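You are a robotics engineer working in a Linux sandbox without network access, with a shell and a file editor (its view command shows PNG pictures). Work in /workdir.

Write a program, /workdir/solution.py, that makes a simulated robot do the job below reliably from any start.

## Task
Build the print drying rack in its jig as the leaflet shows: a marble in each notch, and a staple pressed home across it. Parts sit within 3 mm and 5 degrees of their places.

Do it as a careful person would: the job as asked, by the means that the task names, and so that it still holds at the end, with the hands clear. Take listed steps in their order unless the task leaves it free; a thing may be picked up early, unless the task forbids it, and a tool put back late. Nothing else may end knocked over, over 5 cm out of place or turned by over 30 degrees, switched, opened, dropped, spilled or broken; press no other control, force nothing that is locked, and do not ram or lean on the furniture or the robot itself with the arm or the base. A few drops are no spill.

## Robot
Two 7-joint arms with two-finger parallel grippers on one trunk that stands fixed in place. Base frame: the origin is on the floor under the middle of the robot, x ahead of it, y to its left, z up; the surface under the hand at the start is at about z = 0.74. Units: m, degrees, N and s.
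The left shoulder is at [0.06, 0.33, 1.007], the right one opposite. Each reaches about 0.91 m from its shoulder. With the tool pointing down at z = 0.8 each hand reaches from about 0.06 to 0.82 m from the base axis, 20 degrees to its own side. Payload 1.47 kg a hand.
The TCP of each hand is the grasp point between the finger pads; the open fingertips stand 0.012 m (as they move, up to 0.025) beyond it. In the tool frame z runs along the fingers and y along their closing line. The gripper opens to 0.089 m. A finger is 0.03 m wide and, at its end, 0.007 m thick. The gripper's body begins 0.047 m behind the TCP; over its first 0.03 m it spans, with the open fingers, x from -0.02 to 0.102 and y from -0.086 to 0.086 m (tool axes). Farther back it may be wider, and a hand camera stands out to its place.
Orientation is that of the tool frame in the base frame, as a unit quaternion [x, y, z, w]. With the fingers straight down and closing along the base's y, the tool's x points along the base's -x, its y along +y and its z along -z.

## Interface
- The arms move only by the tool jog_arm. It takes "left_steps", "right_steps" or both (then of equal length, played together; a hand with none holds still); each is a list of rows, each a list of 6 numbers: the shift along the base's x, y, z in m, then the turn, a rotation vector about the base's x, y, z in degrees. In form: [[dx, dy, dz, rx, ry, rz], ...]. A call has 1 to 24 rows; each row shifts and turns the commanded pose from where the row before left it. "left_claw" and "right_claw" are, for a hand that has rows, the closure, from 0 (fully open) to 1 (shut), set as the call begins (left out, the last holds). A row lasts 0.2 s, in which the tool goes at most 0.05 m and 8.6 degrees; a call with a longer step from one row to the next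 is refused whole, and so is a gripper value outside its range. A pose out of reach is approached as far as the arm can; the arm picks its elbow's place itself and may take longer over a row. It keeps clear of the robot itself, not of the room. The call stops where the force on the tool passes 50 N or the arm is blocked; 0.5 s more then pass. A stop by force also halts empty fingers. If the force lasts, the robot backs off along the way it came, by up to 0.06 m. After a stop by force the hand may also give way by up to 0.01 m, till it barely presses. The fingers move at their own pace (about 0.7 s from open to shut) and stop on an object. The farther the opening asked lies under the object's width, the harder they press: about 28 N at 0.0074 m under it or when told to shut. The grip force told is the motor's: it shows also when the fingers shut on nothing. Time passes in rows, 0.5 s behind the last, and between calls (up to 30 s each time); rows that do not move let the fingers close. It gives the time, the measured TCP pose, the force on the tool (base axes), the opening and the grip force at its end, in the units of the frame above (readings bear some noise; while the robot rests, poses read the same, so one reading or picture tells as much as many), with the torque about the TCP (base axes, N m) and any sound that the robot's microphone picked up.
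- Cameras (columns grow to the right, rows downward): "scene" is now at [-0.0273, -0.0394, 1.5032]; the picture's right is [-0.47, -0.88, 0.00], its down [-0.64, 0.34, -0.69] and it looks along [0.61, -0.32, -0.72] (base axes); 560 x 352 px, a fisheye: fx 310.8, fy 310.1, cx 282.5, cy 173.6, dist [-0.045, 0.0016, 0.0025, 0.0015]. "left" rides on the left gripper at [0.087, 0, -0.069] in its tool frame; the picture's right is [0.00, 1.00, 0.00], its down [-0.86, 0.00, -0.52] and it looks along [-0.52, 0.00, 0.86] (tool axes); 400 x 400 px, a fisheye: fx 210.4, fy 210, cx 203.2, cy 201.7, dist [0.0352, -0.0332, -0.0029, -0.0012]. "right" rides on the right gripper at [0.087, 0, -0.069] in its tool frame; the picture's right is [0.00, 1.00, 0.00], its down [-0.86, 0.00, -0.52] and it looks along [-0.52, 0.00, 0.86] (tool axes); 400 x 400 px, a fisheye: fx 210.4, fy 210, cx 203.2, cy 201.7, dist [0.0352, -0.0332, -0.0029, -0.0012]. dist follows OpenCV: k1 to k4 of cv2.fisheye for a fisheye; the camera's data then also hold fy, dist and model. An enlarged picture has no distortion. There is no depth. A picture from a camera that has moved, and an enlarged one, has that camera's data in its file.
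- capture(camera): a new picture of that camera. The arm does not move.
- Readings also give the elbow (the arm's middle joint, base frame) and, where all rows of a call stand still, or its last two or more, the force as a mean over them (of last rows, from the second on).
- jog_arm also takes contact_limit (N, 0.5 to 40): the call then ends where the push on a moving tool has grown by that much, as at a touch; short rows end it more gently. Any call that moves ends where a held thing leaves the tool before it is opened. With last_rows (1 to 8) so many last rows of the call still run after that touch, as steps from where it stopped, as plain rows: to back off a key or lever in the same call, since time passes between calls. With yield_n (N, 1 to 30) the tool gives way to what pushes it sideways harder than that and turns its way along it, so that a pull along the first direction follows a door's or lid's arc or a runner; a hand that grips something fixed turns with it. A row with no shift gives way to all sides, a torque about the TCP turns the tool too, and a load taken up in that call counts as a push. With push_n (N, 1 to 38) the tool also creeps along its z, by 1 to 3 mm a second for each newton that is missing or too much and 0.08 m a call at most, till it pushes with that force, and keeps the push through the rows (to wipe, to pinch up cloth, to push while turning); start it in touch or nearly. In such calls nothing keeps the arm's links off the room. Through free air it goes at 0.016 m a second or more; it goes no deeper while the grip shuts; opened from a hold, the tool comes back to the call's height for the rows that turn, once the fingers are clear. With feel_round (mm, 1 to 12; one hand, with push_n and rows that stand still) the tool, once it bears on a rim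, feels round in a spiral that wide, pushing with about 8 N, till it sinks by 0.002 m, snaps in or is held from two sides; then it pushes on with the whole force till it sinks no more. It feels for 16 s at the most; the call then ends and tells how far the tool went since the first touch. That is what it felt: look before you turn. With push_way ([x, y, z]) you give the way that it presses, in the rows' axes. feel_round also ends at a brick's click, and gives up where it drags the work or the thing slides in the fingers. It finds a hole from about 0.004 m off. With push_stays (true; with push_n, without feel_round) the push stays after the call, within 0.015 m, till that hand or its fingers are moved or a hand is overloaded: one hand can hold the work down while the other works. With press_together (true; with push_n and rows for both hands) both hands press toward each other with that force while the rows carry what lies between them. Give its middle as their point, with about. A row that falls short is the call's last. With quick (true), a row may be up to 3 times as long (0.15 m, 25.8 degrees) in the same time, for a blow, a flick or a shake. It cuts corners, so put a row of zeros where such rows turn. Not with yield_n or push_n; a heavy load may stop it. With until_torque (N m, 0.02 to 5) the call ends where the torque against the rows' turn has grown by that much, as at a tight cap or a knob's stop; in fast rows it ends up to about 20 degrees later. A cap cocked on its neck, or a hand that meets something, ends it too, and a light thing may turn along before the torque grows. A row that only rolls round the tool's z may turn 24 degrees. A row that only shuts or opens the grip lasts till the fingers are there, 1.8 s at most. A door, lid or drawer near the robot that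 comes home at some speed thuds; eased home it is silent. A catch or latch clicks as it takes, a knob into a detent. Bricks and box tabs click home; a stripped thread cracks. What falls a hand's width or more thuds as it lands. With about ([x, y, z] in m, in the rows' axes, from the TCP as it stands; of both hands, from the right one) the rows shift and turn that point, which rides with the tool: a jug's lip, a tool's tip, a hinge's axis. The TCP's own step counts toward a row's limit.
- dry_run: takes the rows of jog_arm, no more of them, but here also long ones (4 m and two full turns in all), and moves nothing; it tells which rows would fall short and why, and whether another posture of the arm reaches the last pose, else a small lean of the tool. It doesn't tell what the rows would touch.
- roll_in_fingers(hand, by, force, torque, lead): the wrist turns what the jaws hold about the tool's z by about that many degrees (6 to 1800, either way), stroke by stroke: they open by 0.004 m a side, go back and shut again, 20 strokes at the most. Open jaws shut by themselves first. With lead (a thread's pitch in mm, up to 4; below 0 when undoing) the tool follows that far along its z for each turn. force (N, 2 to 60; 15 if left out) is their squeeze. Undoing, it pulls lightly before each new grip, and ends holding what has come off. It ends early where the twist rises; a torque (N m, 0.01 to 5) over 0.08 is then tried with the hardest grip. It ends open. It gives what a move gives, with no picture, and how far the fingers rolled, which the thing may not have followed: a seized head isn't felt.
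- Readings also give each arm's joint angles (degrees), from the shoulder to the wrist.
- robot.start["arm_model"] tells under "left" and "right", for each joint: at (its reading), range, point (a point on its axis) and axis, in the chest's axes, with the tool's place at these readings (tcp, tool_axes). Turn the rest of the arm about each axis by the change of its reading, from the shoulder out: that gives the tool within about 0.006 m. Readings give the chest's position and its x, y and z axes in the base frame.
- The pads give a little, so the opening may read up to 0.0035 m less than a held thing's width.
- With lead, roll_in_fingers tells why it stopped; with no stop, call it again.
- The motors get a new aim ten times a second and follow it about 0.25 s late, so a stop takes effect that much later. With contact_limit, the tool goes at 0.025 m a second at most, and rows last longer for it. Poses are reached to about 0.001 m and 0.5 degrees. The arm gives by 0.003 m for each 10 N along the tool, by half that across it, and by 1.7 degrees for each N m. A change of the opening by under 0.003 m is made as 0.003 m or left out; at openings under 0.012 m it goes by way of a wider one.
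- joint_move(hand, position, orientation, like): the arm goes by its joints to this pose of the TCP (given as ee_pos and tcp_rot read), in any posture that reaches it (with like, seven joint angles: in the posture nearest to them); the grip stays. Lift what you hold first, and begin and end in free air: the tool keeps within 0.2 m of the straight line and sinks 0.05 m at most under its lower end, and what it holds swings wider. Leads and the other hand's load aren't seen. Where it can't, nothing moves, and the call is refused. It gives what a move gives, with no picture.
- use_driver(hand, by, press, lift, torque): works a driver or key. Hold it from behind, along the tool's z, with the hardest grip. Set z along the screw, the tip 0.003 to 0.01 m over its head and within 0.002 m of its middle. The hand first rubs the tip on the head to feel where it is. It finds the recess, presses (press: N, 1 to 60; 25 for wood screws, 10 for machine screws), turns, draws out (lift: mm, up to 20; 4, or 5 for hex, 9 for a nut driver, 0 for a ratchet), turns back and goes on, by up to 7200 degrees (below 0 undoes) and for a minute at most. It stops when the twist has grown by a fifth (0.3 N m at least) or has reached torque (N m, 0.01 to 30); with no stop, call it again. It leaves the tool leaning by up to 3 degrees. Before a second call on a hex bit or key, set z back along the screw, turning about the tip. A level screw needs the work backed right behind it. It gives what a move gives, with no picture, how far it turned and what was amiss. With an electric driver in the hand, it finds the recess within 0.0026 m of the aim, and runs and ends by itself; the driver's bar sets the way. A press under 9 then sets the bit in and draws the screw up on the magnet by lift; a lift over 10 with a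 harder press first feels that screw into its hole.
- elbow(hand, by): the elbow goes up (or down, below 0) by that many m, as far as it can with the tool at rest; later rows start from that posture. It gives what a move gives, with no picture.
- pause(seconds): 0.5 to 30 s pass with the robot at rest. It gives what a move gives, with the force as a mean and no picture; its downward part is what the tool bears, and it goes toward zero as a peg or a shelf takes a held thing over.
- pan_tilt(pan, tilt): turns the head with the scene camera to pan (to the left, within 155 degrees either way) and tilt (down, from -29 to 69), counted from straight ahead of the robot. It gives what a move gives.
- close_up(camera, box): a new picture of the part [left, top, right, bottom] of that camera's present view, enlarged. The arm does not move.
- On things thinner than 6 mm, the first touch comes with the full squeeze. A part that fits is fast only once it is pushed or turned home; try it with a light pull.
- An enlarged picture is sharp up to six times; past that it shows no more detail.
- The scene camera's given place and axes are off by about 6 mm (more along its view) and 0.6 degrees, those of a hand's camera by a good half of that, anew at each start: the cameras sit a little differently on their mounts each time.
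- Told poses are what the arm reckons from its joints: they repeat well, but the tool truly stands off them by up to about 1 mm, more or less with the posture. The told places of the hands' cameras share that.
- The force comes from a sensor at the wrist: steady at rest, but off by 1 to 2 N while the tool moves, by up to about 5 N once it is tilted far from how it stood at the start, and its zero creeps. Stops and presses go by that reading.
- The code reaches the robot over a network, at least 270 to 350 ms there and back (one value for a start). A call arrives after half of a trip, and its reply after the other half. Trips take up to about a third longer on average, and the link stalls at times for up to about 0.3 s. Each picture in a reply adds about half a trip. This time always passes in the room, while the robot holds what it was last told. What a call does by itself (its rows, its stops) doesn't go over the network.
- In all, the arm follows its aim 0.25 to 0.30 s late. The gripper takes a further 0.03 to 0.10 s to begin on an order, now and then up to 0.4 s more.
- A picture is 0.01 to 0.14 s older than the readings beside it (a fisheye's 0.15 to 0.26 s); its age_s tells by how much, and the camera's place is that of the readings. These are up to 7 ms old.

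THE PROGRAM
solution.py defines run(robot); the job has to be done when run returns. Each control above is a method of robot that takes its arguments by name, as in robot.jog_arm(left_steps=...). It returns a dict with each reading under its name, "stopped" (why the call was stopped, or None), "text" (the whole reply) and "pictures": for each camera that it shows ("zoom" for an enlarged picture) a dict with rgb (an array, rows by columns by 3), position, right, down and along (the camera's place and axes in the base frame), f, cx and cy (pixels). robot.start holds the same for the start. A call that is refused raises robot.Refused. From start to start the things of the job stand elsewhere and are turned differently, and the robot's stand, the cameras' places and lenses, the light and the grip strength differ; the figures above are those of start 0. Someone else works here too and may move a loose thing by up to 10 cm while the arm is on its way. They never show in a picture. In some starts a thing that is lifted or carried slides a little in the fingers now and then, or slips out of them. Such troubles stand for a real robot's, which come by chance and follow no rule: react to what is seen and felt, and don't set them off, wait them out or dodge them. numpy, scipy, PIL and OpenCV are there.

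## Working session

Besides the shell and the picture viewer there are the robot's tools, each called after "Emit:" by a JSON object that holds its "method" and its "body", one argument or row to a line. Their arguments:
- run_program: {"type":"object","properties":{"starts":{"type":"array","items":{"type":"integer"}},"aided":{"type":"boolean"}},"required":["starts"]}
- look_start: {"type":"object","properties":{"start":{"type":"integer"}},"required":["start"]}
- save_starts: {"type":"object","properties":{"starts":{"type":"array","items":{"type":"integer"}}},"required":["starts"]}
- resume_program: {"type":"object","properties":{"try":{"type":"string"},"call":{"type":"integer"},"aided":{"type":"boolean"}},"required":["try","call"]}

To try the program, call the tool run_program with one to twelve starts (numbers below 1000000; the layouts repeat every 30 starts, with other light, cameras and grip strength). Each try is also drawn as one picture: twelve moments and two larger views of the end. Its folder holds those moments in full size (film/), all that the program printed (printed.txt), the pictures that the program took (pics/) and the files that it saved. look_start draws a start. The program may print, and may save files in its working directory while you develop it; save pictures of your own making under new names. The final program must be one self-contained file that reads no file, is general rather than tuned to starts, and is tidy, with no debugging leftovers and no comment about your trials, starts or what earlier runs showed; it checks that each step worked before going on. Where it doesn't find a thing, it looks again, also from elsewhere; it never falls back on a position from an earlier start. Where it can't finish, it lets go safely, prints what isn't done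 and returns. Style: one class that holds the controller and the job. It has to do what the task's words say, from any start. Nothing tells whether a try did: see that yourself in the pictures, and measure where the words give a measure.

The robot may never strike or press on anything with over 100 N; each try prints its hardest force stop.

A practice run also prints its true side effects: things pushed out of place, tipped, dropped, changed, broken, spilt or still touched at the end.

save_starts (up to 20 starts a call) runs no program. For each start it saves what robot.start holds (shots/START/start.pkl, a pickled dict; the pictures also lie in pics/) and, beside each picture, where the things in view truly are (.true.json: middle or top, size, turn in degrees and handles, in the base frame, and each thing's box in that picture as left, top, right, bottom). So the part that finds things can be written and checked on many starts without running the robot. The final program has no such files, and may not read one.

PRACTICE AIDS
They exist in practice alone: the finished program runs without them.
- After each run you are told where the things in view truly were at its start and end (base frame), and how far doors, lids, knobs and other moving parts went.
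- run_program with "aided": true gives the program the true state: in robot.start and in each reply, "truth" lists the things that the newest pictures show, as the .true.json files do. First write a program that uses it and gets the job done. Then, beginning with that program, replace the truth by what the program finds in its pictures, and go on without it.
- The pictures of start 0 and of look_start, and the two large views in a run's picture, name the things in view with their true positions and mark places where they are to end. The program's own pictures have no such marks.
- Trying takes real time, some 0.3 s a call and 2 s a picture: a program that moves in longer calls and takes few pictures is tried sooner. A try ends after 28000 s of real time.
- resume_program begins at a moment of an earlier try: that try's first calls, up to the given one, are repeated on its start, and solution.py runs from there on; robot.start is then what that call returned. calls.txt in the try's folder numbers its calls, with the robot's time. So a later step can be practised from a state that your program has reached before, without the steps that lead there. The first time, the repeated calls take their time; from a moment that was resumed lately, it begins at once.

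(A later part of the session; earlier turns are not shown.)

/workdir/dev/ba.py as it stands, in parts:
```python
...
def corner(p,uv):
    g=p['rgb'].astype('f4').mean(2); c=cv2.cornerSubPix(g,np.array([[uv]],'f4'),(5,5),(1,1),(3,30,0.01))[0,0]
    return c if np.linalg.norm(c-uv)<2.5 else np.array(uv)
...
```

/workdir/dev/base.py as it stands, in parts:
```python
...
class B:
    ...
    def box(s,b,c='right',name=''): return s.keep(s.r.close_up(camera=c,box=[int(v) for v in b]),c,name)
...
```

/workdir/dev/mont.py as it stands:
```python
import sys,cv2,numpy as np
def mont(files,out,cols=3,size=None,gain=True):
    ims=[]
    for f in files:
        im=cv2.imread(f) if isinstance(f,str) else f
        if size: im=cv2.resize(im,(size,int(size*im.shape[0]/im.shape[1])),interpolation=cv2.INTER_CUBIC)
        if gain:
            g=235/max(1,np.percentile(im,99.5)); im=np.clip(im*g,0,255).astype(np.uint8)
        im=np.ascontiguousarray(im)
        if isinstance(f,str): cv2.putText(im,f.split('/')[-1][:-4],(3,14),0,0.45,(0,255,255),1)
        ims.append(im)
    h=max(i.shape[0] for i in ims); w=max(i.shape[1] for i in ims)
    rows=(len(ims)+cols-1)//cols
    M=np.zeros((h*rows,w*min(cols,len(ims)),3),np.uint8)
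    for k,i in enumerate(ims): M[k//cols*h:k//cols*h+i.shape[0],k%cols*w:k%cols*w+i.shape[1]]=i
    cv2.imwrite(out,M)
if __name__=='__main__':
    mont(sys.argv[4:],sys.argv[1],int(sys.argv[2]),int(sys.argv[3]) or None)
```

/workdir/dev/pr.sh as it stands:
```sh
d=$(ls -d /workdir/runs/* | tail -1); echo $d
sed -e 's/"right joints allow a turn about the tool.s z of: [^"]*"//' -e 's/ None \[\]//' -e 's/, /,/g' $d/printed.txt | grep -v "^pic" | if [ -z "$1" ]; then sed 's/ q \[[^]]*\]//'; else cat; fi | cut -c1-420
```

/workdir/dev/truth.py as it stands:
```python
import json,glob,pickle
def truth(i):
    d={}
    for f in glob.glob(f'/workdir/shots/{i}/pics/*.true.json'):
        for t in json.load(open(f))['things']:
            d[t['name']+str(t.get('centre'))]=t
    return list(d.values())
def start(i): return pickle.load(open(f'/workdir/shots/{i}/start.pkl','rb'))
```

View /workdir/dev/a.png

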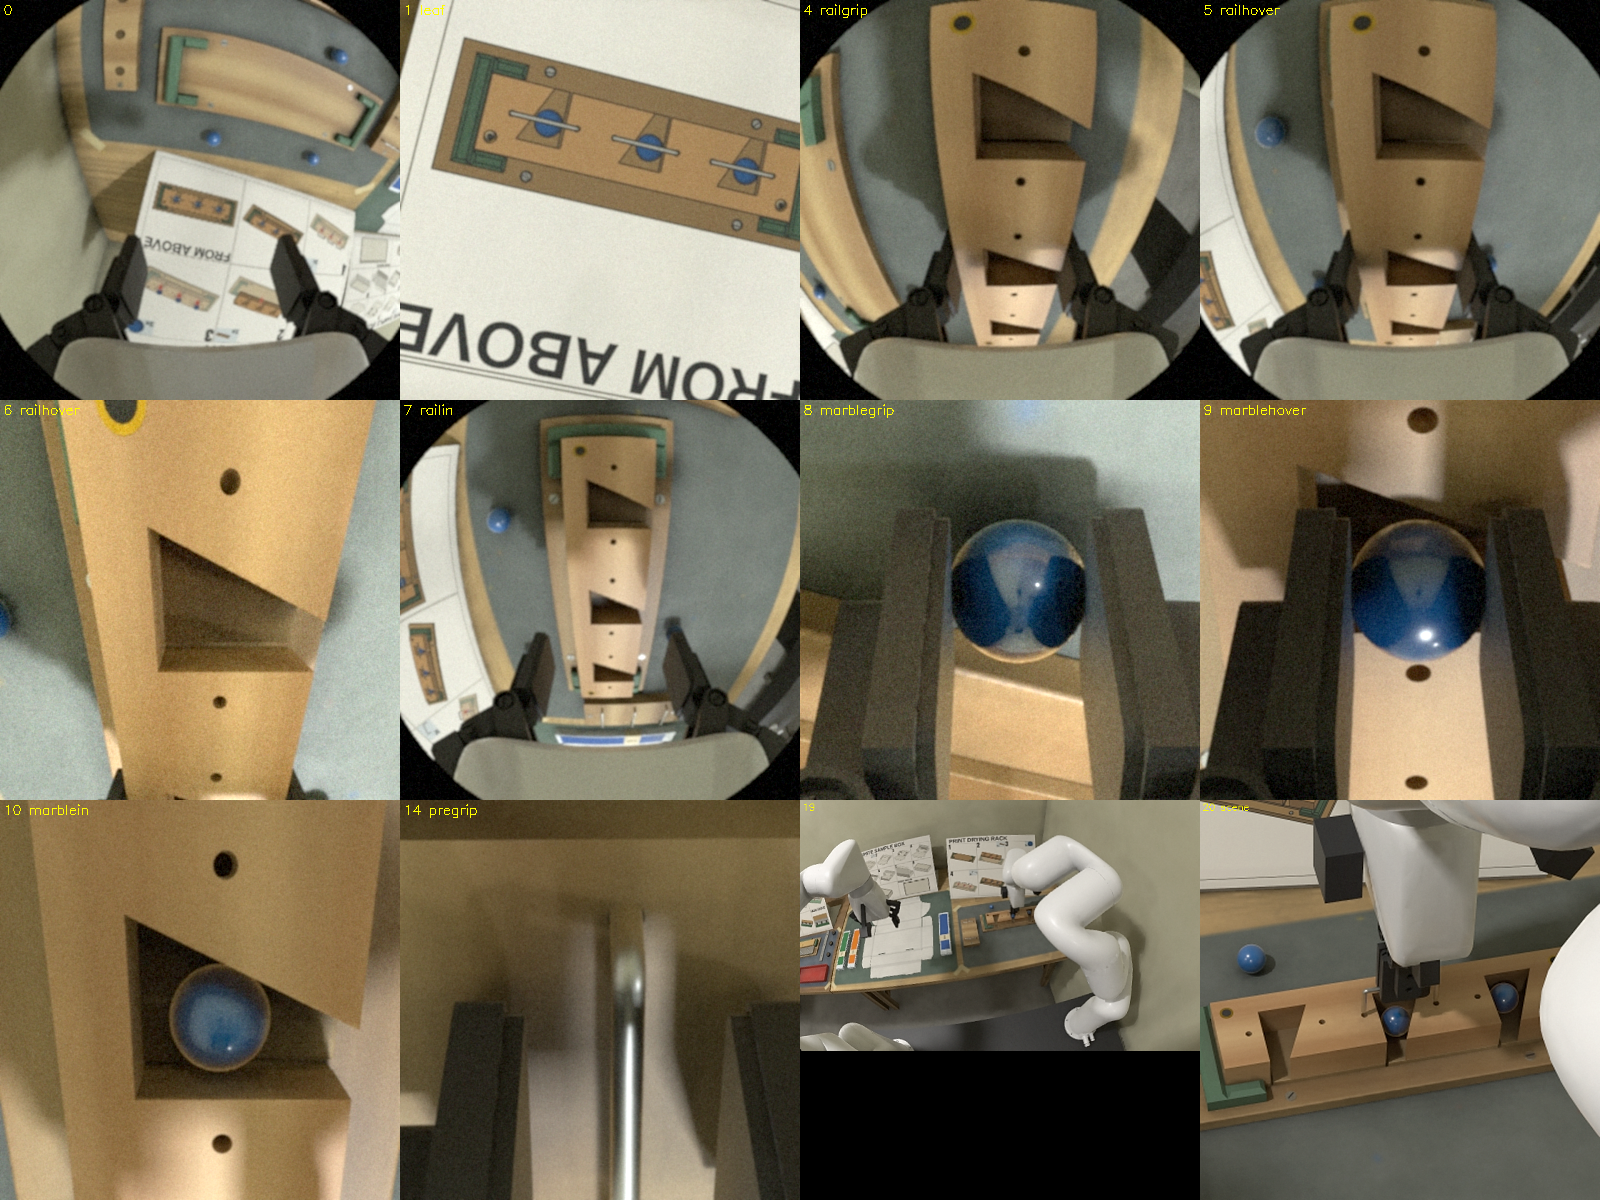

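View /workdir/dev/b.png

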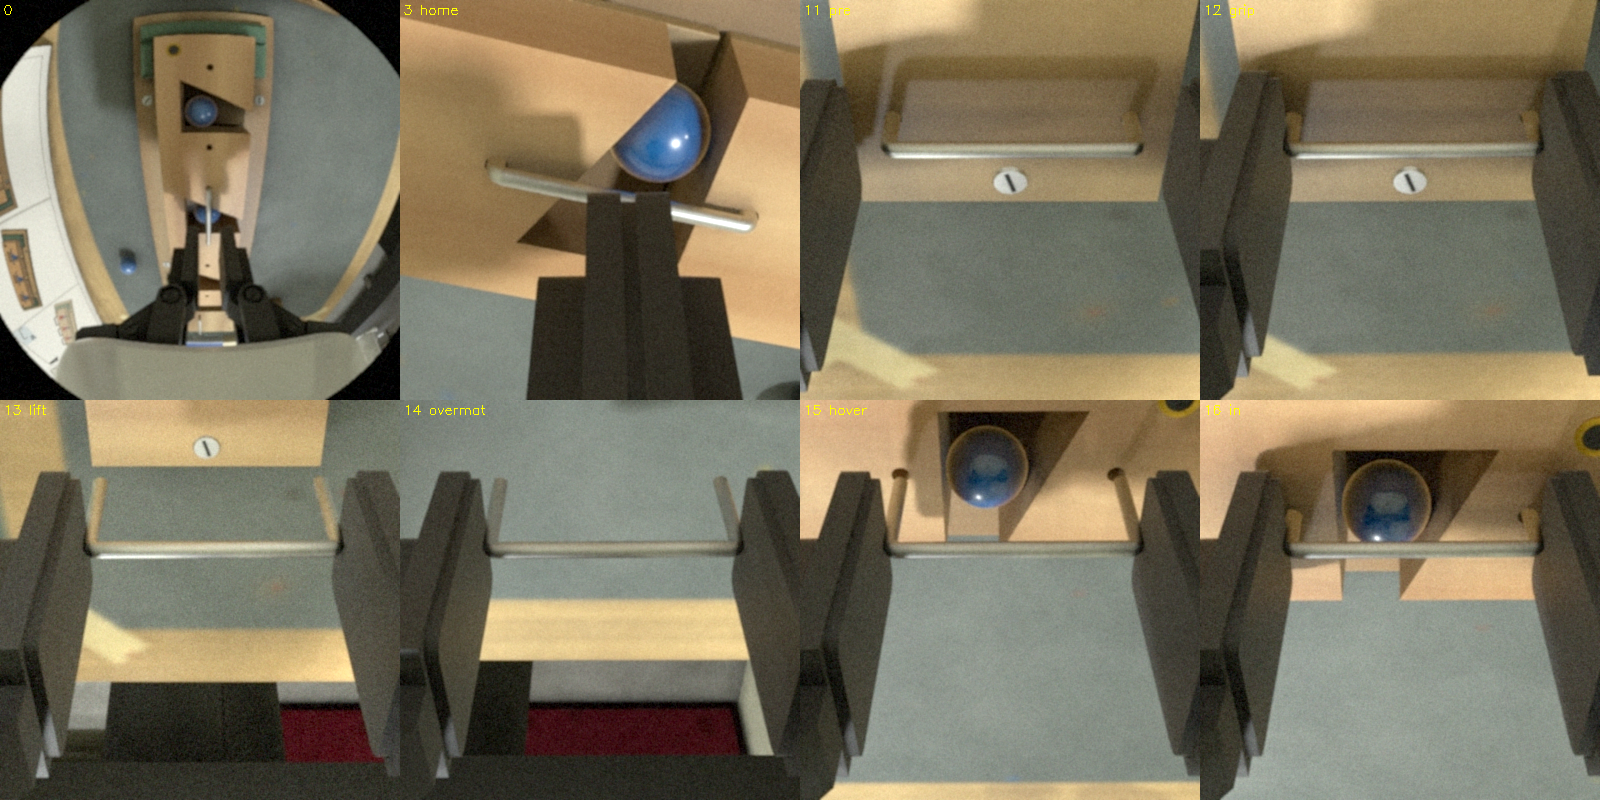

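```bash
cd /workdir/dev && python3 -c "
from truth import *
s=start(0); M=s['arm_model']['right']
for k,v in M.items(): print(k,v)
print([k for k in s])
for i in range(30):
    s=start(i); print(i,s['right_ee_pos'],s['right_joint angles'],s['left_ee_pos'],s['head pan, tilt'])
"; sh pr.sh q | cut -c1-200 | head -40
```

```text
at [-56.48, -23.36, 45.01, 127.62, 17.3, 70.23, 160.02]
range [[-175.0, 175.0], [-116.0, 118.0], [-175.0, 175.0], [-3.0, 181.0], [-175.0, 175.0], [-95.0, 178.0], [-175.0, 175.0]]
point [[0.06, -0.33, 0.0], [0.06, -0.33, 0.0], [-0.0042, -0.2331, 0.269], [0.0456, -0.241, 0.2837], [0.38, -0.3378, 0.2375], [0.38, -0.3378, 0.2375], [0.4514, -0.3638, 0.1405]]
axis [[0.0, 0.0, 1.0], [0.8337, 0.5522, 0.0], [-0.219, 0.3306, 0.918], [0.2309, 0.9317, -0.2805], [0.8846, -0.3211, -0.3383], [0.341, 0.9401, -0.0007], [-0.0002, -0.0007, -1.0]]
slides [False, False, False, False, False, False, False]
tcp [0.4514, -0.3639, -0.0093]
tool_axes [[-1.0, -0.0008, 0.0002], [-0.0008, 1.0, -0.0007], [-0.0002, -0.0007, -1.0]]
['stopped', 'text', 't', 'left_ee_pos', 'left_tcp_rot', 'left_wrist_force', 'left_wrist_torque', 'left_width', 'left_grip_force', 'left_joint angles', 'left_elbow', 'right_ee_pos', 'right_tcp_rot', 'right_wrist_force', 'right_wrist_torque', 'right_width', 'right_grip_force', 'right_joint angles', 'right_elbow', 'chest position', 'chest axes', 'head pan, tilt', 'pictures', 'arm_model']
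0 [0.4513, -0.364, 0.9979] [-56.5, -23.4, 45.0, 127.6, 17.3, 70.2, 160.0] [0.4448, 0.127, 1.0209] [-27.9, 46.1]
1 [0.3622, -0.4276, 1.0903] [-60.9, -37.4, 29.3, 124.5, 17.4, 89.3, 143.1] [0.3895, 0.0388, 1.0898] [-12.7, 54.0]
2 [0.3765, -0.27, 1.0755] [-54.7, -48.0, 41.9, 125.2, 29.7, 93.8, 158.4] [0.4578, 0.0691, 1.0193] [-38.5, 41.1]
3 [0.4753, -0.3493, 1.0399] [-67.6, -23.7, 54.7, 117.1, 19.6, 77.8, 160.3] [0.3899, 0.0334, 1.0908] [-12.5, 51.1]
4 [0.4145, -0.4305, 1.0906] [-72.8, -31.6, 42.0, 116.8, 20.6, 87.9, 143.9] [0.4626, 0.0107, 1.0169] [-28.4, 53.1]
5 [0.408, -0.3322, 1.0357] [-51.7, -35.4, 39.6, 129.2, 22.0, 80.3, 158.3] [0.4623, 0.0149, 1.005] [-39.0, 62.2]
6 [0.3296, -0.3249, 1.044] [-68.0, -64.1, 39.2, 136.3, 35.2, 99.5, 138.2] [0.3891, 0.0433, 1.071] [-39.3, 67.9]
7 [0.3724, -0.3827, 1.0834] [-58.2, -40.0, 32.9, 125.6, 20.4, 89.6, 147.9] [0.3903, 0.0352, 1.0899] [-33.3, 54.3]
8 [0.3745, -0.4102, 1.0244] [-71.1, -44.3, 41.7, 133.8, 27.8, 83.1, 137.8] [0.4913, -0.0279, 1.0583] [-17.2, 44.6]
9 [0.3933, -0.3562, 1.0909] [-64.9, -41.3, 40.2, 121.3, 25.3, 92.3, 148.5] [0.3839, 0.0759, 1.0843] [8.9, 61.4]
10 [0.4199, -0.3662, 1.0597] [-66.7, -36.5, 45.1, 122.8, 24.9, 85.2, 149.9] [0.46, 0.0478, 1.02] [-24.0, 57.7]
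11 [0.4224, -0.3267, 1.0433] [-64.9, -39.5, 48.4, 124.9, 28.6, 84.5, 153.2] [0.3788, 0.1011, 1.0781] [-30.2, 57.9]
12 [0.3952, -0.3586, 1.0597] [-62.6, -40.8, 40.8, 126.5, 25.4, 87.1, 149.0] [0.4525, 0.0986, 1.0519] [-29.0, 68.8]
13 [0.4413, -0.3001, 1.0267] [-64.5, -36.7, 53.7, 124.2, 29.2, 81.0, 157.9] [0.39, 0.0314, 1.0785] [-23.0, 53.9]
14 [0.4195, -0.368, 1.0907] [-65.9, -34.7, 42.8, 117.6, 22.9, 89.3, 151.1] [0.4594, 0.0548, 1.0141] [-20.7, 49.7]
15 [0.4602, -0.2936, 1.0301] [29.2, -16.1, -21.2, 122.0, -6.1, 73.0, -169.6] [0.451, 0.104, 1.0361] [-21.5, 42.0]
16 [0.3733, -0.2746, 1.067] [-54.5, -49.0, 41.6, 127.3, 30.0, 92.9, 157.4] [0.5496, 0.0084, 0.9974] [-12.0, 58.1]
17 [0.404, -0.3669, 1.0903] [-65.8, -38.3, 41.0, 119.9, 24.1, 90.8, 148.9] [0.3904, 0.0315, 1.0904] [-47.3, 42.9]
18 [0.4437, -0.3271, 1.0096] [-51.4, -26.3, 43.9, 127.5, 18.9, 72.9, 163.5] [0.3896, 0.0422, 1.0906] [6.3, 57.3]
19 [0.4479, -0.4585, 1.0229] [-77.8, -23.1, 50.9, 121.2, 18.5, 74.5, 145.6] [0.4622, 0.0235, 1.014] [-32.6, 59.3]
20 [0.4253, -0.3229, 1.0349] [-65.0, -39.4, 49.7, 125.8, 29.2, 83.1, 153.6] [0.4582, 0.0664, 1.009] [-27.6, 35.9]
21 [0.4527, -0.3466, 1.0158] [-56.1, -24.7, 45.7, 125.0, 18.2, 73.6, 161.6] [0.3882, 0.0514, 1.0503] [-16.1, 55.4]
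22 [0.4114, -0.3352, 1.0022] [-88.1, -66.6, 55.7, 129.7, 50.1, 98.3, 131.7] [0.4616, 0.0251, 0.9948] [-22.9, 54.6]
23 [0.459, -0.4214, 1.0406] [-65.8, -20.4, 45.3, 118.6, 14.8, 76.5, 154.1] [0.4621, -0.0219, 1.0493] [-40.5, 31.7]
24 [0.5124, -0.3629, 0.9832] [-98.9, -40.8, 76.6, 115.5, 40.4, 79.1, 144.4] [0.4488, 0.115, 1.0559] [3.5, 57.6]
25 [0.4276, -0.4789, 1.0718] [-72.7, -22.7, 41.4, 115.8, 15.0, 81.9, 144.2] [0.4627, -0.0018, 1.0254] [6.8, 45.9]
26 [0.4508, -0.4091, 1.0906] [-70.8, -25.1, 46.7, 111.9, 18.1, 85.9, 151.8] [0.4578, 0.0651, 1.0132] [11.4, 60.3]
27 [0.4394, -0.3515, 1.0181] [-55.4, -27.6, 43.5, 126.8, 19.2, 74.7, 159.4] [0.5377, 0.0209, 1.0085] [-28.6, 54.7]
28 [0.4347, -0.3489, 1.0807] [-59.5, -30.1, 43.1, 117.4, 19.8, 85.8, 157.9] [0.4594, 0.0554, 1.0221] [-48.1, 49.2]
29 [0.4355, -0.3091, 1.0556] [-63.7, -36.4, 50.0, 120.9, 27.2, 85.2, 157.6] [0.4485, 0.115, 1.0396] [-13.7, 50.2]
/workdir/runs/007_start3
t 211.5 [0.582,-0.2816,0.8004] [1.0,0.0,0.0,0.0] F [0.0,0.1,0.0] [0.0,-0.01,0.01] w 0.058 0.0 q [-129.1,-34.8,130.2,113.6,35.7,48.3,-18.8]
open [([0.582,-0.281,0.769],-90.0,0),([0.581,-0.205,0.769],-90.0,0),([0.59,-0.005,0.757],-90.0,0)] [([0.668,-0.122,0.75],-127.0,0),([0.574,-0.276,0.763],100.0,85)] [([0.585,-0.205,0.762],-90.0,0)]
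goto right [ 0.582 -0.281  0.812] 180 (0,0,0)
t 213.8 [0.5816,-0.281,0.8119] [1.0,0.0,0.0,0.0] F [-0.2,-0.2,0.1] [0.03,-0.02,0.0] w 0.058 0.0 q [-128.0,-33.6,128.8,113.5,34.6,49.5,-18.1]
t 215.7 [0.5816,-0.281,0.8119] [1.0,0.0,0.0,0.0] F [-0.2,-0.1,0.2] [0.01,-0.03,0.0] w 0.028 0.0 q [-128.0,-33.6,128.8,113.5,34.6,49.5,-18.1]
t 218.6 [0.5818,-0.281,0.8047] [1.0,0.0,-0.001,0.0] F [-0.2,0.2,0.1] [-0.05,-0.02,0.01] w 0.028 0.0 q [-128.5,-34.5,129.4,113.4,35.6,48.9,-18.7] stopped in row 10 (right hand): the force on the tool c
t 220.1 [0.5822,-0.2809,0.8044] [1.0,0.0,0.001,0.0] F [-0.2,0.1,3.2] [-0.04,-0.02,0.01] w 0.028 0.0 q [-128.4,-34.6,129.5,113.5,35.7,48.7,-18.8]
t 221.6 [0.5824,-0.2811,0.8042] [1.0,0.0,0.001,-0.001] F [-1.8,0.1,6.8] [-0.03,0.02,0.03] w 0.028 0.0 q [-128.5,-34.6,129.5,113.5,35.8,48.7,-18.9]
t 223.2 [0.5822,-0.2811,0.803] [1.0,0.0,0.001,0.0] F [-2.7,0.2,8.1] [-0.06,0.08,0.02] w 0.028 0.7 q [-128.5,-34.7,129.6,113.5,35.9,48.7,-18.9] None [,'heard: snap']
t 224.7 [0.5822,-0.2812,0.8028] [1.0,0.0,0.001,-0.001] F [-4.1,0.3,11.7] [-0.05,0.09,0.02] w 0.0284 0.0 q [-128.6,-34.8,129.6,113.5,36.0,48.6,-19.0]
t 226.2 [0.5822,-0.2813,0.8027] [1.0,0.0,0.001,-0.001] F [-6.0,0.5,15.9] [-0.07,0.16,0.03] w 0.0284 1.7 q [-128.6,-34.8,129.6,113.5,36.1,48.6,-19.1]
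t 227.7 [0.5823,-0.2814,0.8026] [1.0,0.0,0.001,-0.002] F [-7.9,0.5,20.1] [-0.04,0.22,0.05] w 0.0288 2.6 q [-128.7,-34.9,129.6,113.4,36.2,48.7,-19.2]
t 230.0 [0.5838,-0.2814,0.8023] [1.0,-0.002,0.003,0.0] F [-8.7,-0.8,25.4] [-0.09,0.29,0.02] w 0.0292 8.5 q [-128.6,-35.2,129.6,113.2,36.4,48.5,-19.0]
t 231.5 [0.5839,-0.2814,0.8028] [1.0,-0.002,0.002,0.0] F [-9.5,0.2,27.4] [-0.03,0.3,-0.01] w 0.026 3.6 q [-128.7,-35.3,129.5,113.1,36.4,48.7,-19.0]
t 233.0 [0.5839,-0.2816,0.8027] [1.0,-0.002,0.002,-0.001] F [-11.5,0.4,31.5] [-0.02,0.35,-0.01] w 0.0264 4.7 q [-128.8,-35.3,129.5,113.0,36.5,48.8,-19.1]
t 234.5 [0.5839,-0.2816,0.8026] [1.0,-0.002,0.003,-0.001] F [-11.7,0.2,34.8] [0.01,0.36,-0.02] w 0.0264 5.8 q [-128.7,-35.3,129.5,113.2,36.6,48.6,-19.2]
t 236.0 [0.584,-0.2816,0.8025] [1.0,-0.002,0.003,-0.002] F [-13.7,0.3,38.9] [0.0,0.41,-0.03] w 0.0268 6.6 q [-128.7,-35.3,129.5,113.1,36.7,48.6,-19.2]
t 238.1 [0.586,-0.2818,0.7997] [1.0,-0.003,0.005,-0.003] F [-9.7,0.1,37.8] [0.0,0.31,0.02] w 0.0328 12.6 q [-129.1,-35.7,129.9,112.9,37.4,48.2,-19.7]
pressed [([0.583,-0.281,0.768],-90.0,0),([0.582,-0.205,0.769],-90.0,0),([0.59,-0.005,0.757],-90.0,0)] [([0.668,-0.122,0.75],-127.0,0),([0.575,-0.276,0.763],100.0,85)] [([0.586,-0.205,0.762],-90.0,0)]
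t 241.9 [0.5812,-0.2809,0.8062] [1.0,-0.002,0.003,-0.002] F [0.0,-0.3,-0.1] [0.04,0.01,0.0] w 0.0284 0.1 q [-127.3,-34.5,128.3,114.0,36.5,48.7,-19.2] stopped in row 13 (right hand): the held thing lef
t 244.1 [0.5814,-0.2808,0.8062] [1.0,-0.002,0.003,-0.002] F [0.2,-0.2,-0.1] [0.04,0.02,0.0] w 0.0584 0.0 q [-127.4,-34.6,128.3,113.9,36.5,48.7,-19.2]
up [([0.582,-0.281,0.768],-90.0,0),([0.582,-0.205,0.769],-90.0,0),([0.59,-0.005,0.757],-90.0,0)] [([0.668,-0.122,0.75],-127.0,0),([0.575,-0.276,0.763],101.0,83)] [([0.585,-0.205,0.762],-90.0,0)]
goto right [ 0.582 -0.205  0.815] 180 (0,0,0)
t 247.4 [0.582,-0.205,0.8154] [1.0,-0.002,0.003,-0.002] F [0.0,0.1,-0.1] [-0.01,-0.01,0.0] w 0.0584 0.0 q [-120.0,-35.9,127.9,110.5,36.6,51.2,-10.7]
t 249.3 [0.5821,-0.2051,0.8153] [1.0,-0.002,-0.002,0.002] F [0.1,-0.2,0.0] [0.03,0.02,0.01] w 0.0284 0.1 q [-120.2,-36.4,127.9,109.8,36.2,52.2,-10.3]
goto right [ 0.582 -0.205  0.806] 180 (0,0,0)
t 251.4 [0.5822,-0.205,0.8052] [1.0,0.003,0.003,-0.002] F [0.1,-0.4,-0.2] [0.06,0.01,0.01] w 0.0284 0.0 q [-121.5,-36.4,129.8,110.7,36.7,49.8,-11.3]
t 254.4 [0.5851,-0.2052,0.8026] [1.0,0.003,0.003,-0.003] F [-14.4,-2.0,38.1] [-0.1,0.44,-0.02] w 0.0268 6.3 q [-122.4,-37.5,130.2,109.7,37.7,50.3,-12.1] None [,'heard: snap']
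t: 254.4
left_ee_pos: [0.3989,0.2501,1.0508]
left_tcp_rot: [-0.001,1.0,0.0,0.001]
left_wrist_force: [-0.5,0.3,0.1]
left_mean force: [-0.2,0.28,0.11]
left_wrist_torque: [-0.04,-0.08,0.02]
left_width: 0.0888
left_grip_force: 0.1
left_joint angles: [69.9,-37.5,-42.0,126.4,-24.2,83.9,-142.8]
left_elbow: [0.0422,0.4811,1.2629]
right_ee_pos: [0.5851,-0.2052,0.8026]
```

```bash
cd /workdir/dev && python3 mont.py a.png 6 300 $(for i in $(seq 0 29); do echo ../shots/$i/pics/000_right.png; done)
```

```text
(no output)
```

View /workdir/dev/a.png

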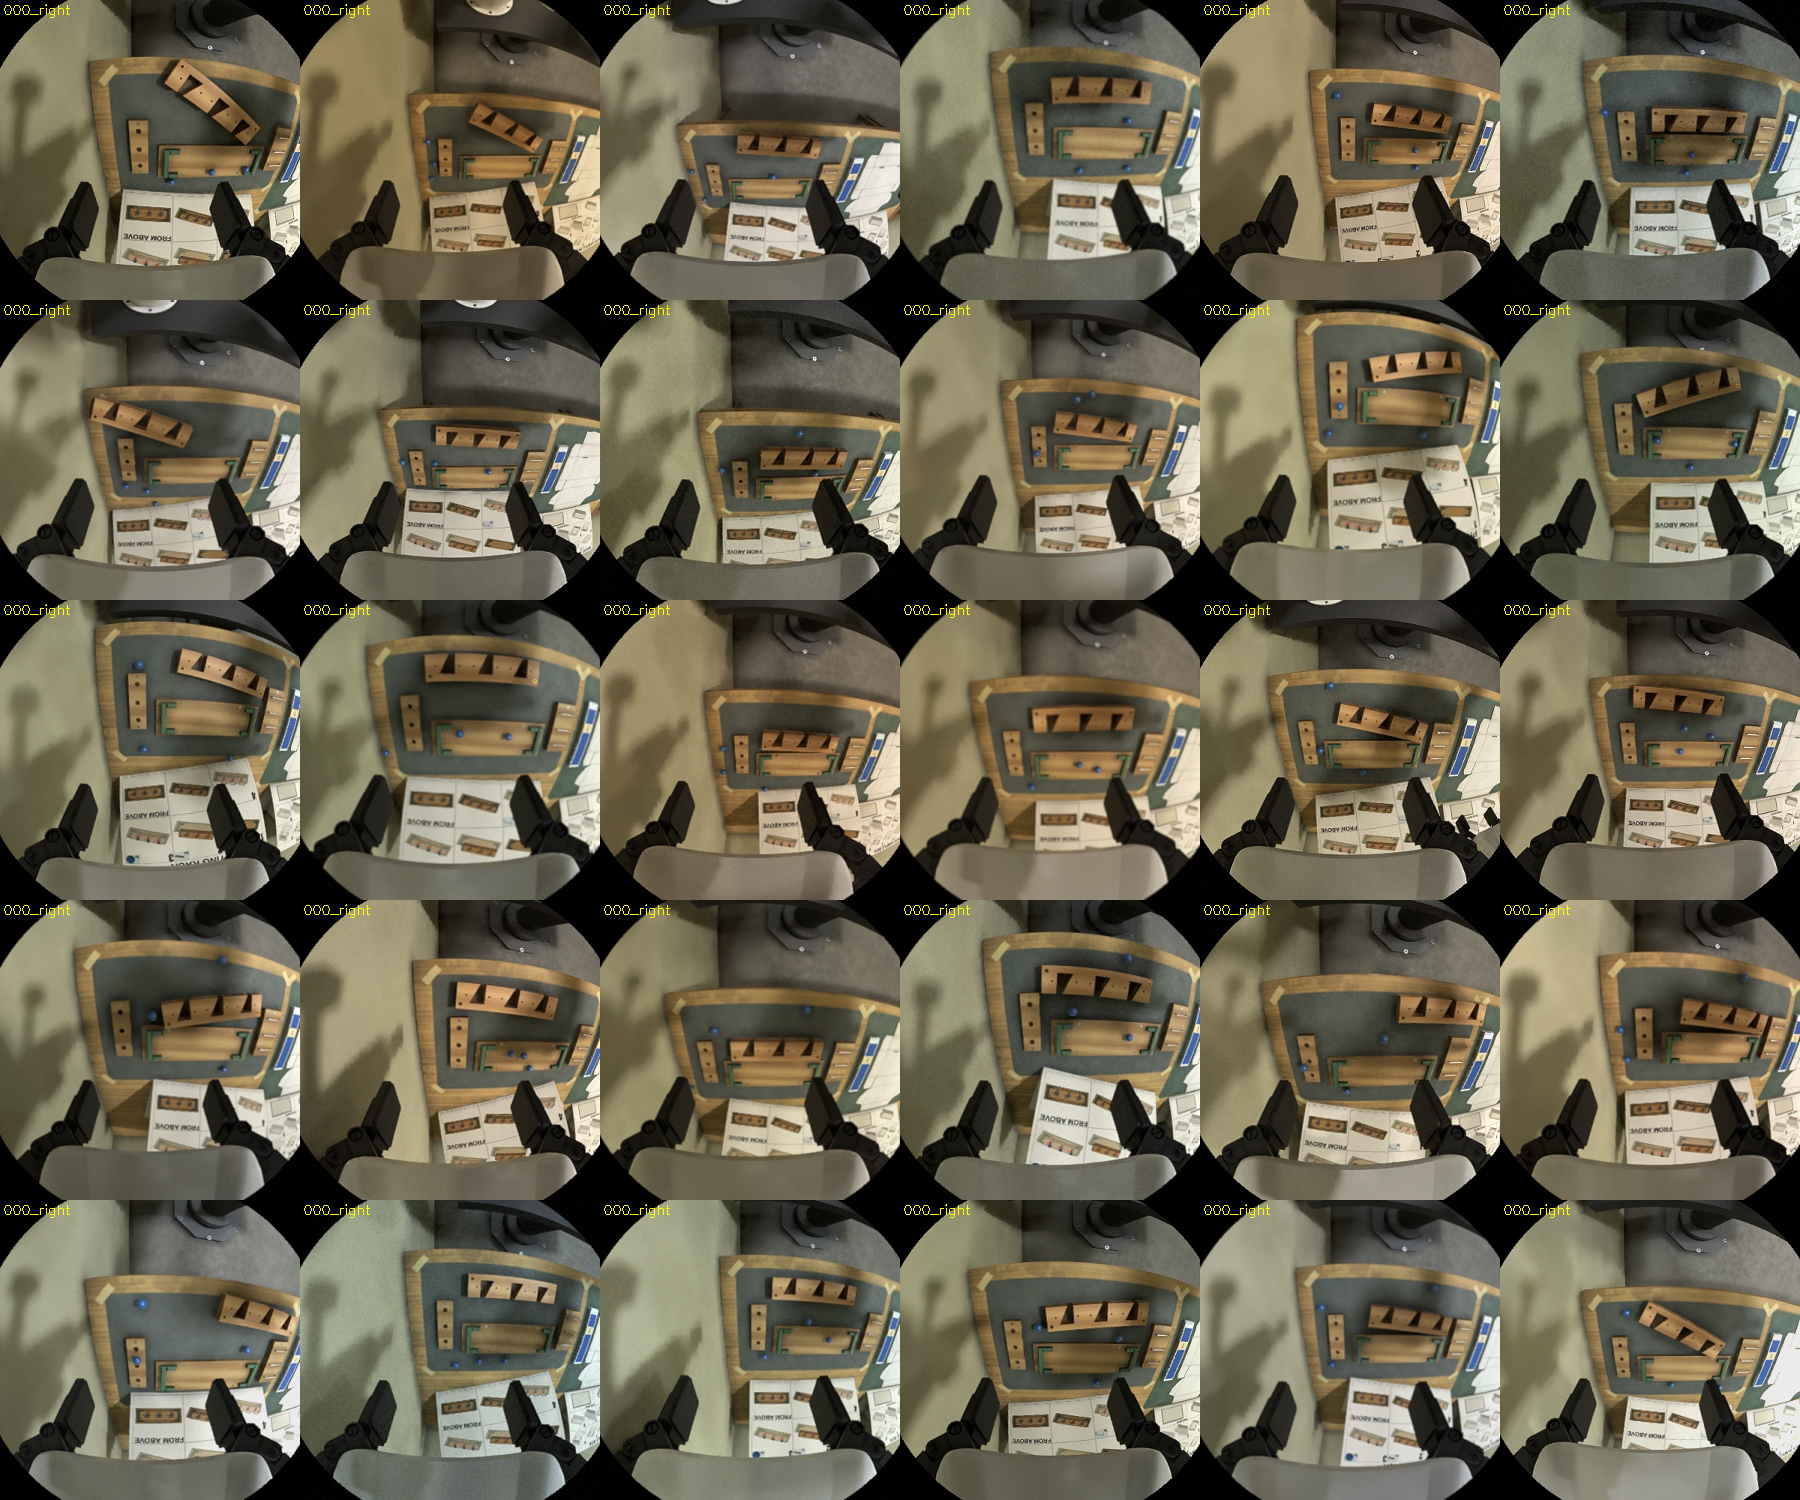

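```bash
mkdir -p /workdir/dev/p && cd /workdir/dev/p && cat > 1_geometry.py <<'EOF'
"""Build the print drying rack: the rail into its jig, three marbles, three staples.

Lengths are in millimetres and angles in degrees; poses are 4 x 4 matrices. The frames of
the jig and of the rail have x along the rail, y away from the notches' mouths and z up.
The jig's origin lies on the table, the rail's in the middle of its top.
"""
from functools import lru_cache
from itertools import product

import cv2
import numpy as np
from numpy.linalg import inv, norm
from scipy.optimize import least_squares
from scipy.spatial.transform import Rotation

# The station, in the jig's frame. A box is its lowest and its highest corner.
TABLE = 740.0
PLATE_TOP = 9.0
PLATE = ((-145, -48, 0), (145, 48, PLATE_TOP))
FENCES = (((96.5, 28.5, 0), (120.5, 40.5, 21)), ((96.5, -40.5, 0), (120.5, -28.5, 21)),
          ((120.5, -40.5, 0), (134.5, 40.5, 21)))
SCREWS = np.array([(x, y, 9.5) for x in (-80, 80) for y in (-39, 39)])
WALL = ((293, -900, -900), (900, 900, 900))
STAPLE_BLOCK = ((-33, -70, 0), (33, 70, 18))
DIMPLE_BLOCK = ((-20, -70, 0), (20, 70, 16))
BLOCK_PLACES = (-45, 0, 45)
LEAFLET = ((-212, -2, -30), (212, 60, 305))
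LEAFLET_LEAN = 28

# The parts.
RAIL_WIDTH, RAIL_HEIGHT = 56.0, 26.0
RAIL = ((-120, -28, -RAIL_HEIGHT), (120, 28, 0))
NOTCHES = (76, 0, -76)
NOTCH_OUTLINE = np.array([(-15, -28), (-2.3, -28), (16.8, 14), (-15, 14)])
HOLE_LINE = -3.0
LEG_SPAN = 48.0
MARBLE_RADIUS = 10.0
MARBLE_PLACE = np.array([-3.0, -2.0, -12.0])
STAPLE_WIDTH, STAPLE_HEIGHT = 51.0, 21.0
STAPLE_TOP = 27.0

# The arm.
TRAVEL_HEIGHT = TABLE + 95
ELBOW_SWIVEL = 22
NEUTRAL_JOINTS = (-90, -30, 80, 120, 30, 60, 0)
JOINT_MARGIN = 6


# ---------------------------------------------------------------- geometry

def shift(x=0.0, y=0.0, z=0.0):
    pose = np.eye(4)
    pose[:3, 3] = x, y, z
    return pose


def turn(x=0.0, y=0.0, z=0.0):
    """The pose that turns by a rotation vector."""
    pose = np.eye(4)
    pose[:3, :3] = cv2.Rodrigues(np.radians([x, y, z]))[0]
    return pose


def apply(pose, points):
    return np.asarray(points, float) @ pose[:3, :3].T + pose[:3, 3]


def origin(pose):
    return pose[:3, 3].copy()


def moved_to(pose, point):
    return shift(*(point - origin(pose))) @ pose


def raised_to(pose, height):
    return shift(z=max(0.0, height - pose[2, 3])) @ pose


def rotation_between(first, second):
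    """The rotation vector, in base axes, that turns the first pose into the second."""
    return Rotation.from_matrix(second[:3, :3] @ first[:3, :3].T).as_rotvec(degrees=True)


def unit(vector):
    return vector / norm(vector, axis=-1, keepdims=True)


def pointing_down(heading, lean=0.0):
    """The tool with its camera toward heading, and its fingers swung that way by lean."""
    return turn(z=heading) @ turn(x=180) @ turn(y=lean)


def distance(points, solids):
    """Each point's distance from the nearest solid: a pose, a box and a rounding radius."""
    nearest = np.full(np.shape(points)[:-1], np.inf)
    for pose, (low, high), rounding in solids:
        local = apply(inv(pose), points)
        beyond = np.maximum(low - local, local - high)
        gap = norm(np.maximum(beyond, 0), axis=-1) + np.minimum(beyond.max(axis=-1), 0)
        nearest = np.minimum(nearest, gap - rounding)
    return nearest


def box_points(box, step):
    """Points spread over the faces of a box."""
    low, high = np.array(box, float)
    axes = [np.linspace(a, b, int(np.ceil((b - a) / step)) + 1) for a, b in zip(low, high)]
    points = np.array(list(product(*axes)))
    return points[((points == low) | (points == high)).any(axis=1)]


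# ---------------------------------------------------------------- hand and arm

def fingertip(width):
    """How far the fingertips stand beyond the TCP; they swing on links 55 mm long."""
    return np.sqrt(55.0 ** 2 - (width / 2 - 8.9) ** 2) - 30.0


@lru_cache(maxsize=None)
def hand_points(width):
    """The outside of the gripper at an opening, in the tool frame."""
    pad, tip = width / 2, fingertip(width)
    half = np.vstack([box_points(box, step) for box, step in (
        (((-15, pad, tip - 12), (15, pad + 7, tip)), 4),
        (((-15, pad, tip - 40), (15, pad + 7, tip - 17)), 8),
        (((-9, pad + 7, tip - 40), (9, pad + 15, tip - 11)), 8),
        (((-15, pad, tip - 55), (15, pad + 22, tip - 38)), 15),
        (((-15, pad, tip - 75), (15, pad + 38, tip - 52)), 20),
        (((-20, 0, -80), (20, 58 + 0.7 * pad, -47)), 25),
        (((-40, 0, -160), (40, 52, -80)), 40),
        (((-60, 0, -125), (-40, 20, -83)), 25),
        (((62, 0, -110), (108, 24, -47)), 25),
        (((-50, 0, -200), (50, 50, -150)), 50))])
    return np.vstack([half, half * (1, -1, 1)])


def forward_kinematics(model, joints):
    """The tool's pose, and a point on each joint's axis with that axis."""
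    chain, points, axes = shift(*model['chest']), [], []
    for point, axis, angle in zip(model['point'], model['axis'], joints - model['at']):
        points.append(apply(chain, point))
        axes.append(chain[:3, :3] @ axis)
        link = turn(*(axis * angle))
        link[:3, 3] = point - link[:3, :3] @ point
        chain = chain @ link
    return chain @ model['tool'], points, axes


def arm_gaps(points, axes, solids):
    """How far the housings of the elbow and the wrist stay from the solids."""
    centres = [points[3] - 80 * axes[3], points[4] - 55 * axes[5], points[4],
               points[6] - 95 * axes[6]]
    return distance(centres, solids) - (60, 50, 50, 48)


def elbow_swivel(points):
    """How far the elbow leans to the left of the line from the shoulder to the wrist."""
    reach = unit(points[4] - points[0])
    left = unit(np.array([-reach[1], reach[0], 0]))
    elbow = points[3] - points[0]
    return np.degrees(np.arctan2(elbow @ left, elbow @ np.cross(reach, left)))


def inverse_kinematics(model, pose, solids):
    """Joint angles for a pose that keep the arm off the solids, or None."""
    def misfit(joints):
        tool, points, axes = forward_kinematics(model, joints)
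        return np.r_[3 * (origin(tool) - origin(pose)), 400 * (tool - pose)[:3, :3].ravel(),
                     0.05 * (elbow_swivel(points) - ELBOW_SWIVEL),
                     0.2 * np.minimum(arm_gaps(points, axes, solids) - 25, 0)]

    low, high = model['range'].T + [[JOINT_MARGIN], [-JOINT_MARGIN]]
    free_roll = np.r_[np.zeros(6), 720]
    joints = np.array(NEUTRAL_JOINTS, float)
    joints[6] = -rotation_between(forward_kinematics(model, joints)[0], pose)[2]
    joints = least_squares(misfit, joints, bounds=(low - free_roll, high + free_roll),
                           ftol=1e-3, max_nfev=60).x
    joints[6] = np.clip((joints[6] + 180) % 360 - 180, low[6] + 1, high[6] - 1)
    fit = least_squares(misfit, joints, bounds=(low, high), ftol=1e-3, max_nfev=60)
    gaps = arm_gaps(*forward_kinematics(model, fit.x)[1:], solids)
    return fit.x if np.abs(fit.fun[:12]).max() < 2 and gaps.min() > 8 else None


EOF
cat > /tmp/t.py <<'EOF'
import sys,time; sys.path.insert(0,'/workdir/dev')
exec(open('/workdir/dev/p/1_geometry.py').read())
from truth import *
np.set_printoptions(precision=1,suppress=True,linewidth=200)
s=start(0); M=s['arm_model']['right']
tool=shift(*(np.array(M['tcp'])*1e3)); tool[:3,:3]=np.array(M['tool_axes']).T
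model=dict(chest=np.array(s['chest position'])*1e3,point=np.array(M['point'])*1e3,axis=unit(np.array(M['axis'])),at=np.array(M['at']),range=np.array(M['range']),tool=tool)
for jx,jy in ((435,-205),(435,-305),(685,-305)):
  jig=shift(jx,jy,740)@turn(z=-90); sol=[(jig,WALL,0)]
  for u,v,z,h,l in ((0,0,60,0,0),(76,0,60,270,0),(-76,0,60,270,0),(-200,-40,45,270,0),(150,-180,30,0,0),(0,-220,30,0,0),(262,50,30,180,-22),(250,-200,30,180,-22),(100,110,30,270,15),(0,20,230,270,0)):
    t=time.time(); q=inverse_kinematics(model,jig@shift(u,v,z)@pointing_down(h,l),sol)
    if q is None: print(jx,jy,u,v,z,h,l,None,round(time.time()-t,2)); continue
    T,P,A=forward_kinematics(model,q)
    print(jx,jy,u,v,z,h,l,q,round(elbow_swivel(P)),arm_gaps(P,A,sol),round(time.time()-t,2))
EOF
python3 /tmp/t.py; cd /workdir/dev; python3 -c "
from truth import *
import numpy as np
for i in range(30):
    T=truth(i); st=[t['centre'] for t in T if 'staple' in t['name']]
    r=[t for t in T if 'notched' in t['name']][0]
    print(i,len(st),np.round(np.mean(st,0)[:2]+[.04,-.2],3) if st else None,r['centre'][:2],r['yaw'],end=' | ')
"
```

```text
435 -205 0 0 60 0 0 [-81.1 -22.3 101.8 142.1  36.3  38.9  81.8] 22 [166.7 199.3 253.8 245. ] 0.09
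435 -205 76 0 60 270 0 [-84.8 -21.9  95.3 145.6  36.8  38.3 160.4] 22 [153.2 140.7 192.5 169. ] 0.08
435 -205 -76 0 60 270 0 [ -93.4  -16.3  122.6  137.    23.5   36.4 -169. ] 14 [147.4 250.5 304.5 321. ] 0.11
435 -205 -200 -40 45 270 0 [ -83.2  -27.9  127.1  127.3   35.1   40.5 -160.9] 22 [226.8 366.1 418.1 445. ] 0.15
435 -205 150 -180 30 0 0 None 0.04
435 -205 0 -220 30 0 0 None 0.04
435 -205 262 50 30 180 -22 [-134.5  -27.4  125.7  137.9    0.2   23.2  -95.3] 22 [120.1  29.2  80.   74.7] 0.18
435 -205 250 -200 30 180 -22 None 0.03
435 -205 100 110 30 270 15 [-143.2  -37.   141.5  107.7   25.8   60.6  164.9] 22 [133.2 109.8 162.9 145. ] 0.18
435 -205 0 20 230 270 0 [ -18.7  -12.8   34.   127.6    8.    63.3 -169. ] 8 [ 66.2 174.5 228.5 245. ] 0.09
435 -305 0 0 60 0 0 [-87.5 -21.9  94.4 146.   36.9  38.2  66.7] 22 [249.5 222.5 273.  245. ] 0.1
435 -305 76 0 60 270 0 [-100.2  -21.9   95.4  145.5   36.8   38.3  145.2] 22 [237.  165.2 210.3 169. ] 0.06
435 -305 -76 0 60 270 0 [-81.6 -22.1  99.2 143.5  36.5  38.7 168.3] 22 [262.  280.6 334.4 321. ] 0.1
435 -305 -200 -40 45 270 0 [ -79.   -19.   115.3  141.3   31.3   34.4 -169. ] 17 [271.  374.5 428.5 445. ] 0.12
435 -305 150 -180 30 0 0 [-72.  -27.5  54.2 173.9  45.9  31.4  27.4] 22 [254.7 135.1 160.4  95. ] 0.12
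435 -305 0 -220 30 0 0 None 0.03
435 -305 262 50 30 180 -22 [-153.5  -30.   131.5  133.1    2.8   19.4 -109.2] 22 [181.1  48.5  96.7  74.7] 0.13
435 -305 250 -200 30 180 -22 [-108.   -21.5   90.8  173.1   61.5    0.5 -167.5] 22 [223.5 143.2 154.3  86.7] 0.08
435 -305 100 110 30 270 15 [-154.5  -37.5  142.1  106.8   22.8   59.9  156.2] 22 [196.2 123.3 173.6 145. ] 0.16
435 -305 0 20 230 270 0 [-53.8 -23.7  51.4 130.5  20.1  66.2 166.7] 22 [227.6 206.9 260.5 245. ] 0.07
685 -305 0 0 60 0 0 [-154.1  -45.6  148.5   85.9   26.7   56.1   77. ] 22 [214.5 206.5 260.1 245. ] 0.14
685 -305 76 0 60 270 0 [-161.2  -45.8  148.6   85.4   26.7   56.3  160.2] 22 [185.8 141.1 192.8 169. ] 0.09
685 -305 -76 0 60 270 0 [-140.8  -51.3  137.5   82.5   37.2   60.8  169. ] 32 [273.2 279.5 333.5 321. ] 0.12
685 -305 -200 -40 45 270 0 [-143.8  -44.3  160.3   86.4   17.3   52.4 -169. ] 14 [263.3 374.5 428.5 445. ] 0.12
685 -305 150 -180 30 0 0 [-144.7  -29.   129.5  128.3   37.1   38.4   47.9] 22 [201.3 103.  143.9  95. ] 0.14
685 -305 0 -220 30 0 0 [-110.2  -24.8  117.   140.    40.6   35.2   64.1] 22 [254.6 226.6 276.1 245. ] 0.18
685 -305 262 50 30 180 -22 [-169.   -71.   131.5   59.4   27.9   57.6 -112.9] 45 [168.8  53.9 100.9  74.7] 0.1
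685 -305 250 -200 30 180 -22 [-151.1  -29.6  130.7  133.9    2.4   19.7 -107.5] 22 [186.2  58.  106.7  86.7] 0.15
685 -305 100 110 30 270 15 None 0.03
685 -305 0 20 230 270 0 [-153.6  -43.4  137.7   63.4   27.8   82.6  169. ] 30 [208.1 203.5 257.5 245. ] 0.12
0 3 [ 0.585 -0.205] [0.437, -0.227] 58.0 | 1 0 None [0.442, -0.258] -114.0 | 2 1 [ 0.64  -0.205] [0.506, -0.19] -94.0 | 3 3 [ 0.585 -0.205] [0.44, -0.233] -87.0 | 4 2 [ 0.562 -0.255] [0.471, -0.261] -95.0 | 5 3 [ 0.535 -0.205] [0.442, -0.213] 90.0 | 6 2 [ 0.535 -0.205] [0.379, -0.35] -109.0 | 7 1 [ 0.59  -0.305] [0.474, -0.308] 87.0 | 8 3 [ 0.635 -0.255] [0.516, -0.27] -91.0 | 9 0 None [0.475, -0.229] -97.0 | 10 3 [ 0.435 -0.205] [0.318, -0.202] -77.0 | 11 3 [ 0.535 -0.205] [0.39, -0.239] -70.0 | 12 3 [ 0.435 -0.205] [0.312, -0.181] -100.0 | 13 3 [ 0.535 -0.205] [0.366, -0.233] -89.0 | 14 2 [ 0.612 -0.205] [0.544, -0.213] -93.0 | 15 0 None [0.489, -0.215] 93.0 | 16 3 [ 0.535 -0.205] [0.431, -0.186] -102.0 | 17 1 [ 0.585 -0.255] [0.409, -0.301] 85.0 | 18 3 [ 0.535 -0.205] [0.438, -0.183] -80.0 | 19 3 [ 0.585 -0.255] [0.431, -0.332] -94.0 | 20 1 [ 0.635 -0.255] [0.547, -0.254] -90.0 | 21 3 [ 0.535 -0.205] [0.4, -0.248] 88.0 | 22 2 [ 0.562 -0.255] [0.408, -0.122] -88.0 | 23 3 [ 0.585 -0.255] [0.489, -0.238] -95.0 | 24 3 [ 0.685 -0.205] [0.514, -0.102] -96.0 | 25 3 [ 0.535 -0.305] [0.385, -0.319] 90.0 | 26 3 [ 0.585 -0.205] [0.429, -0.242] -90.0 | 27 2 [ 0.562 -0.255] [0.458, -0.245] -84.0 | 28 3 [ 0.585 -0.205] [0.488, -0.186] -95.0 | 29 2 [ 0.658 -0.205] [0.507, -0.22] 63.0 | 
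```

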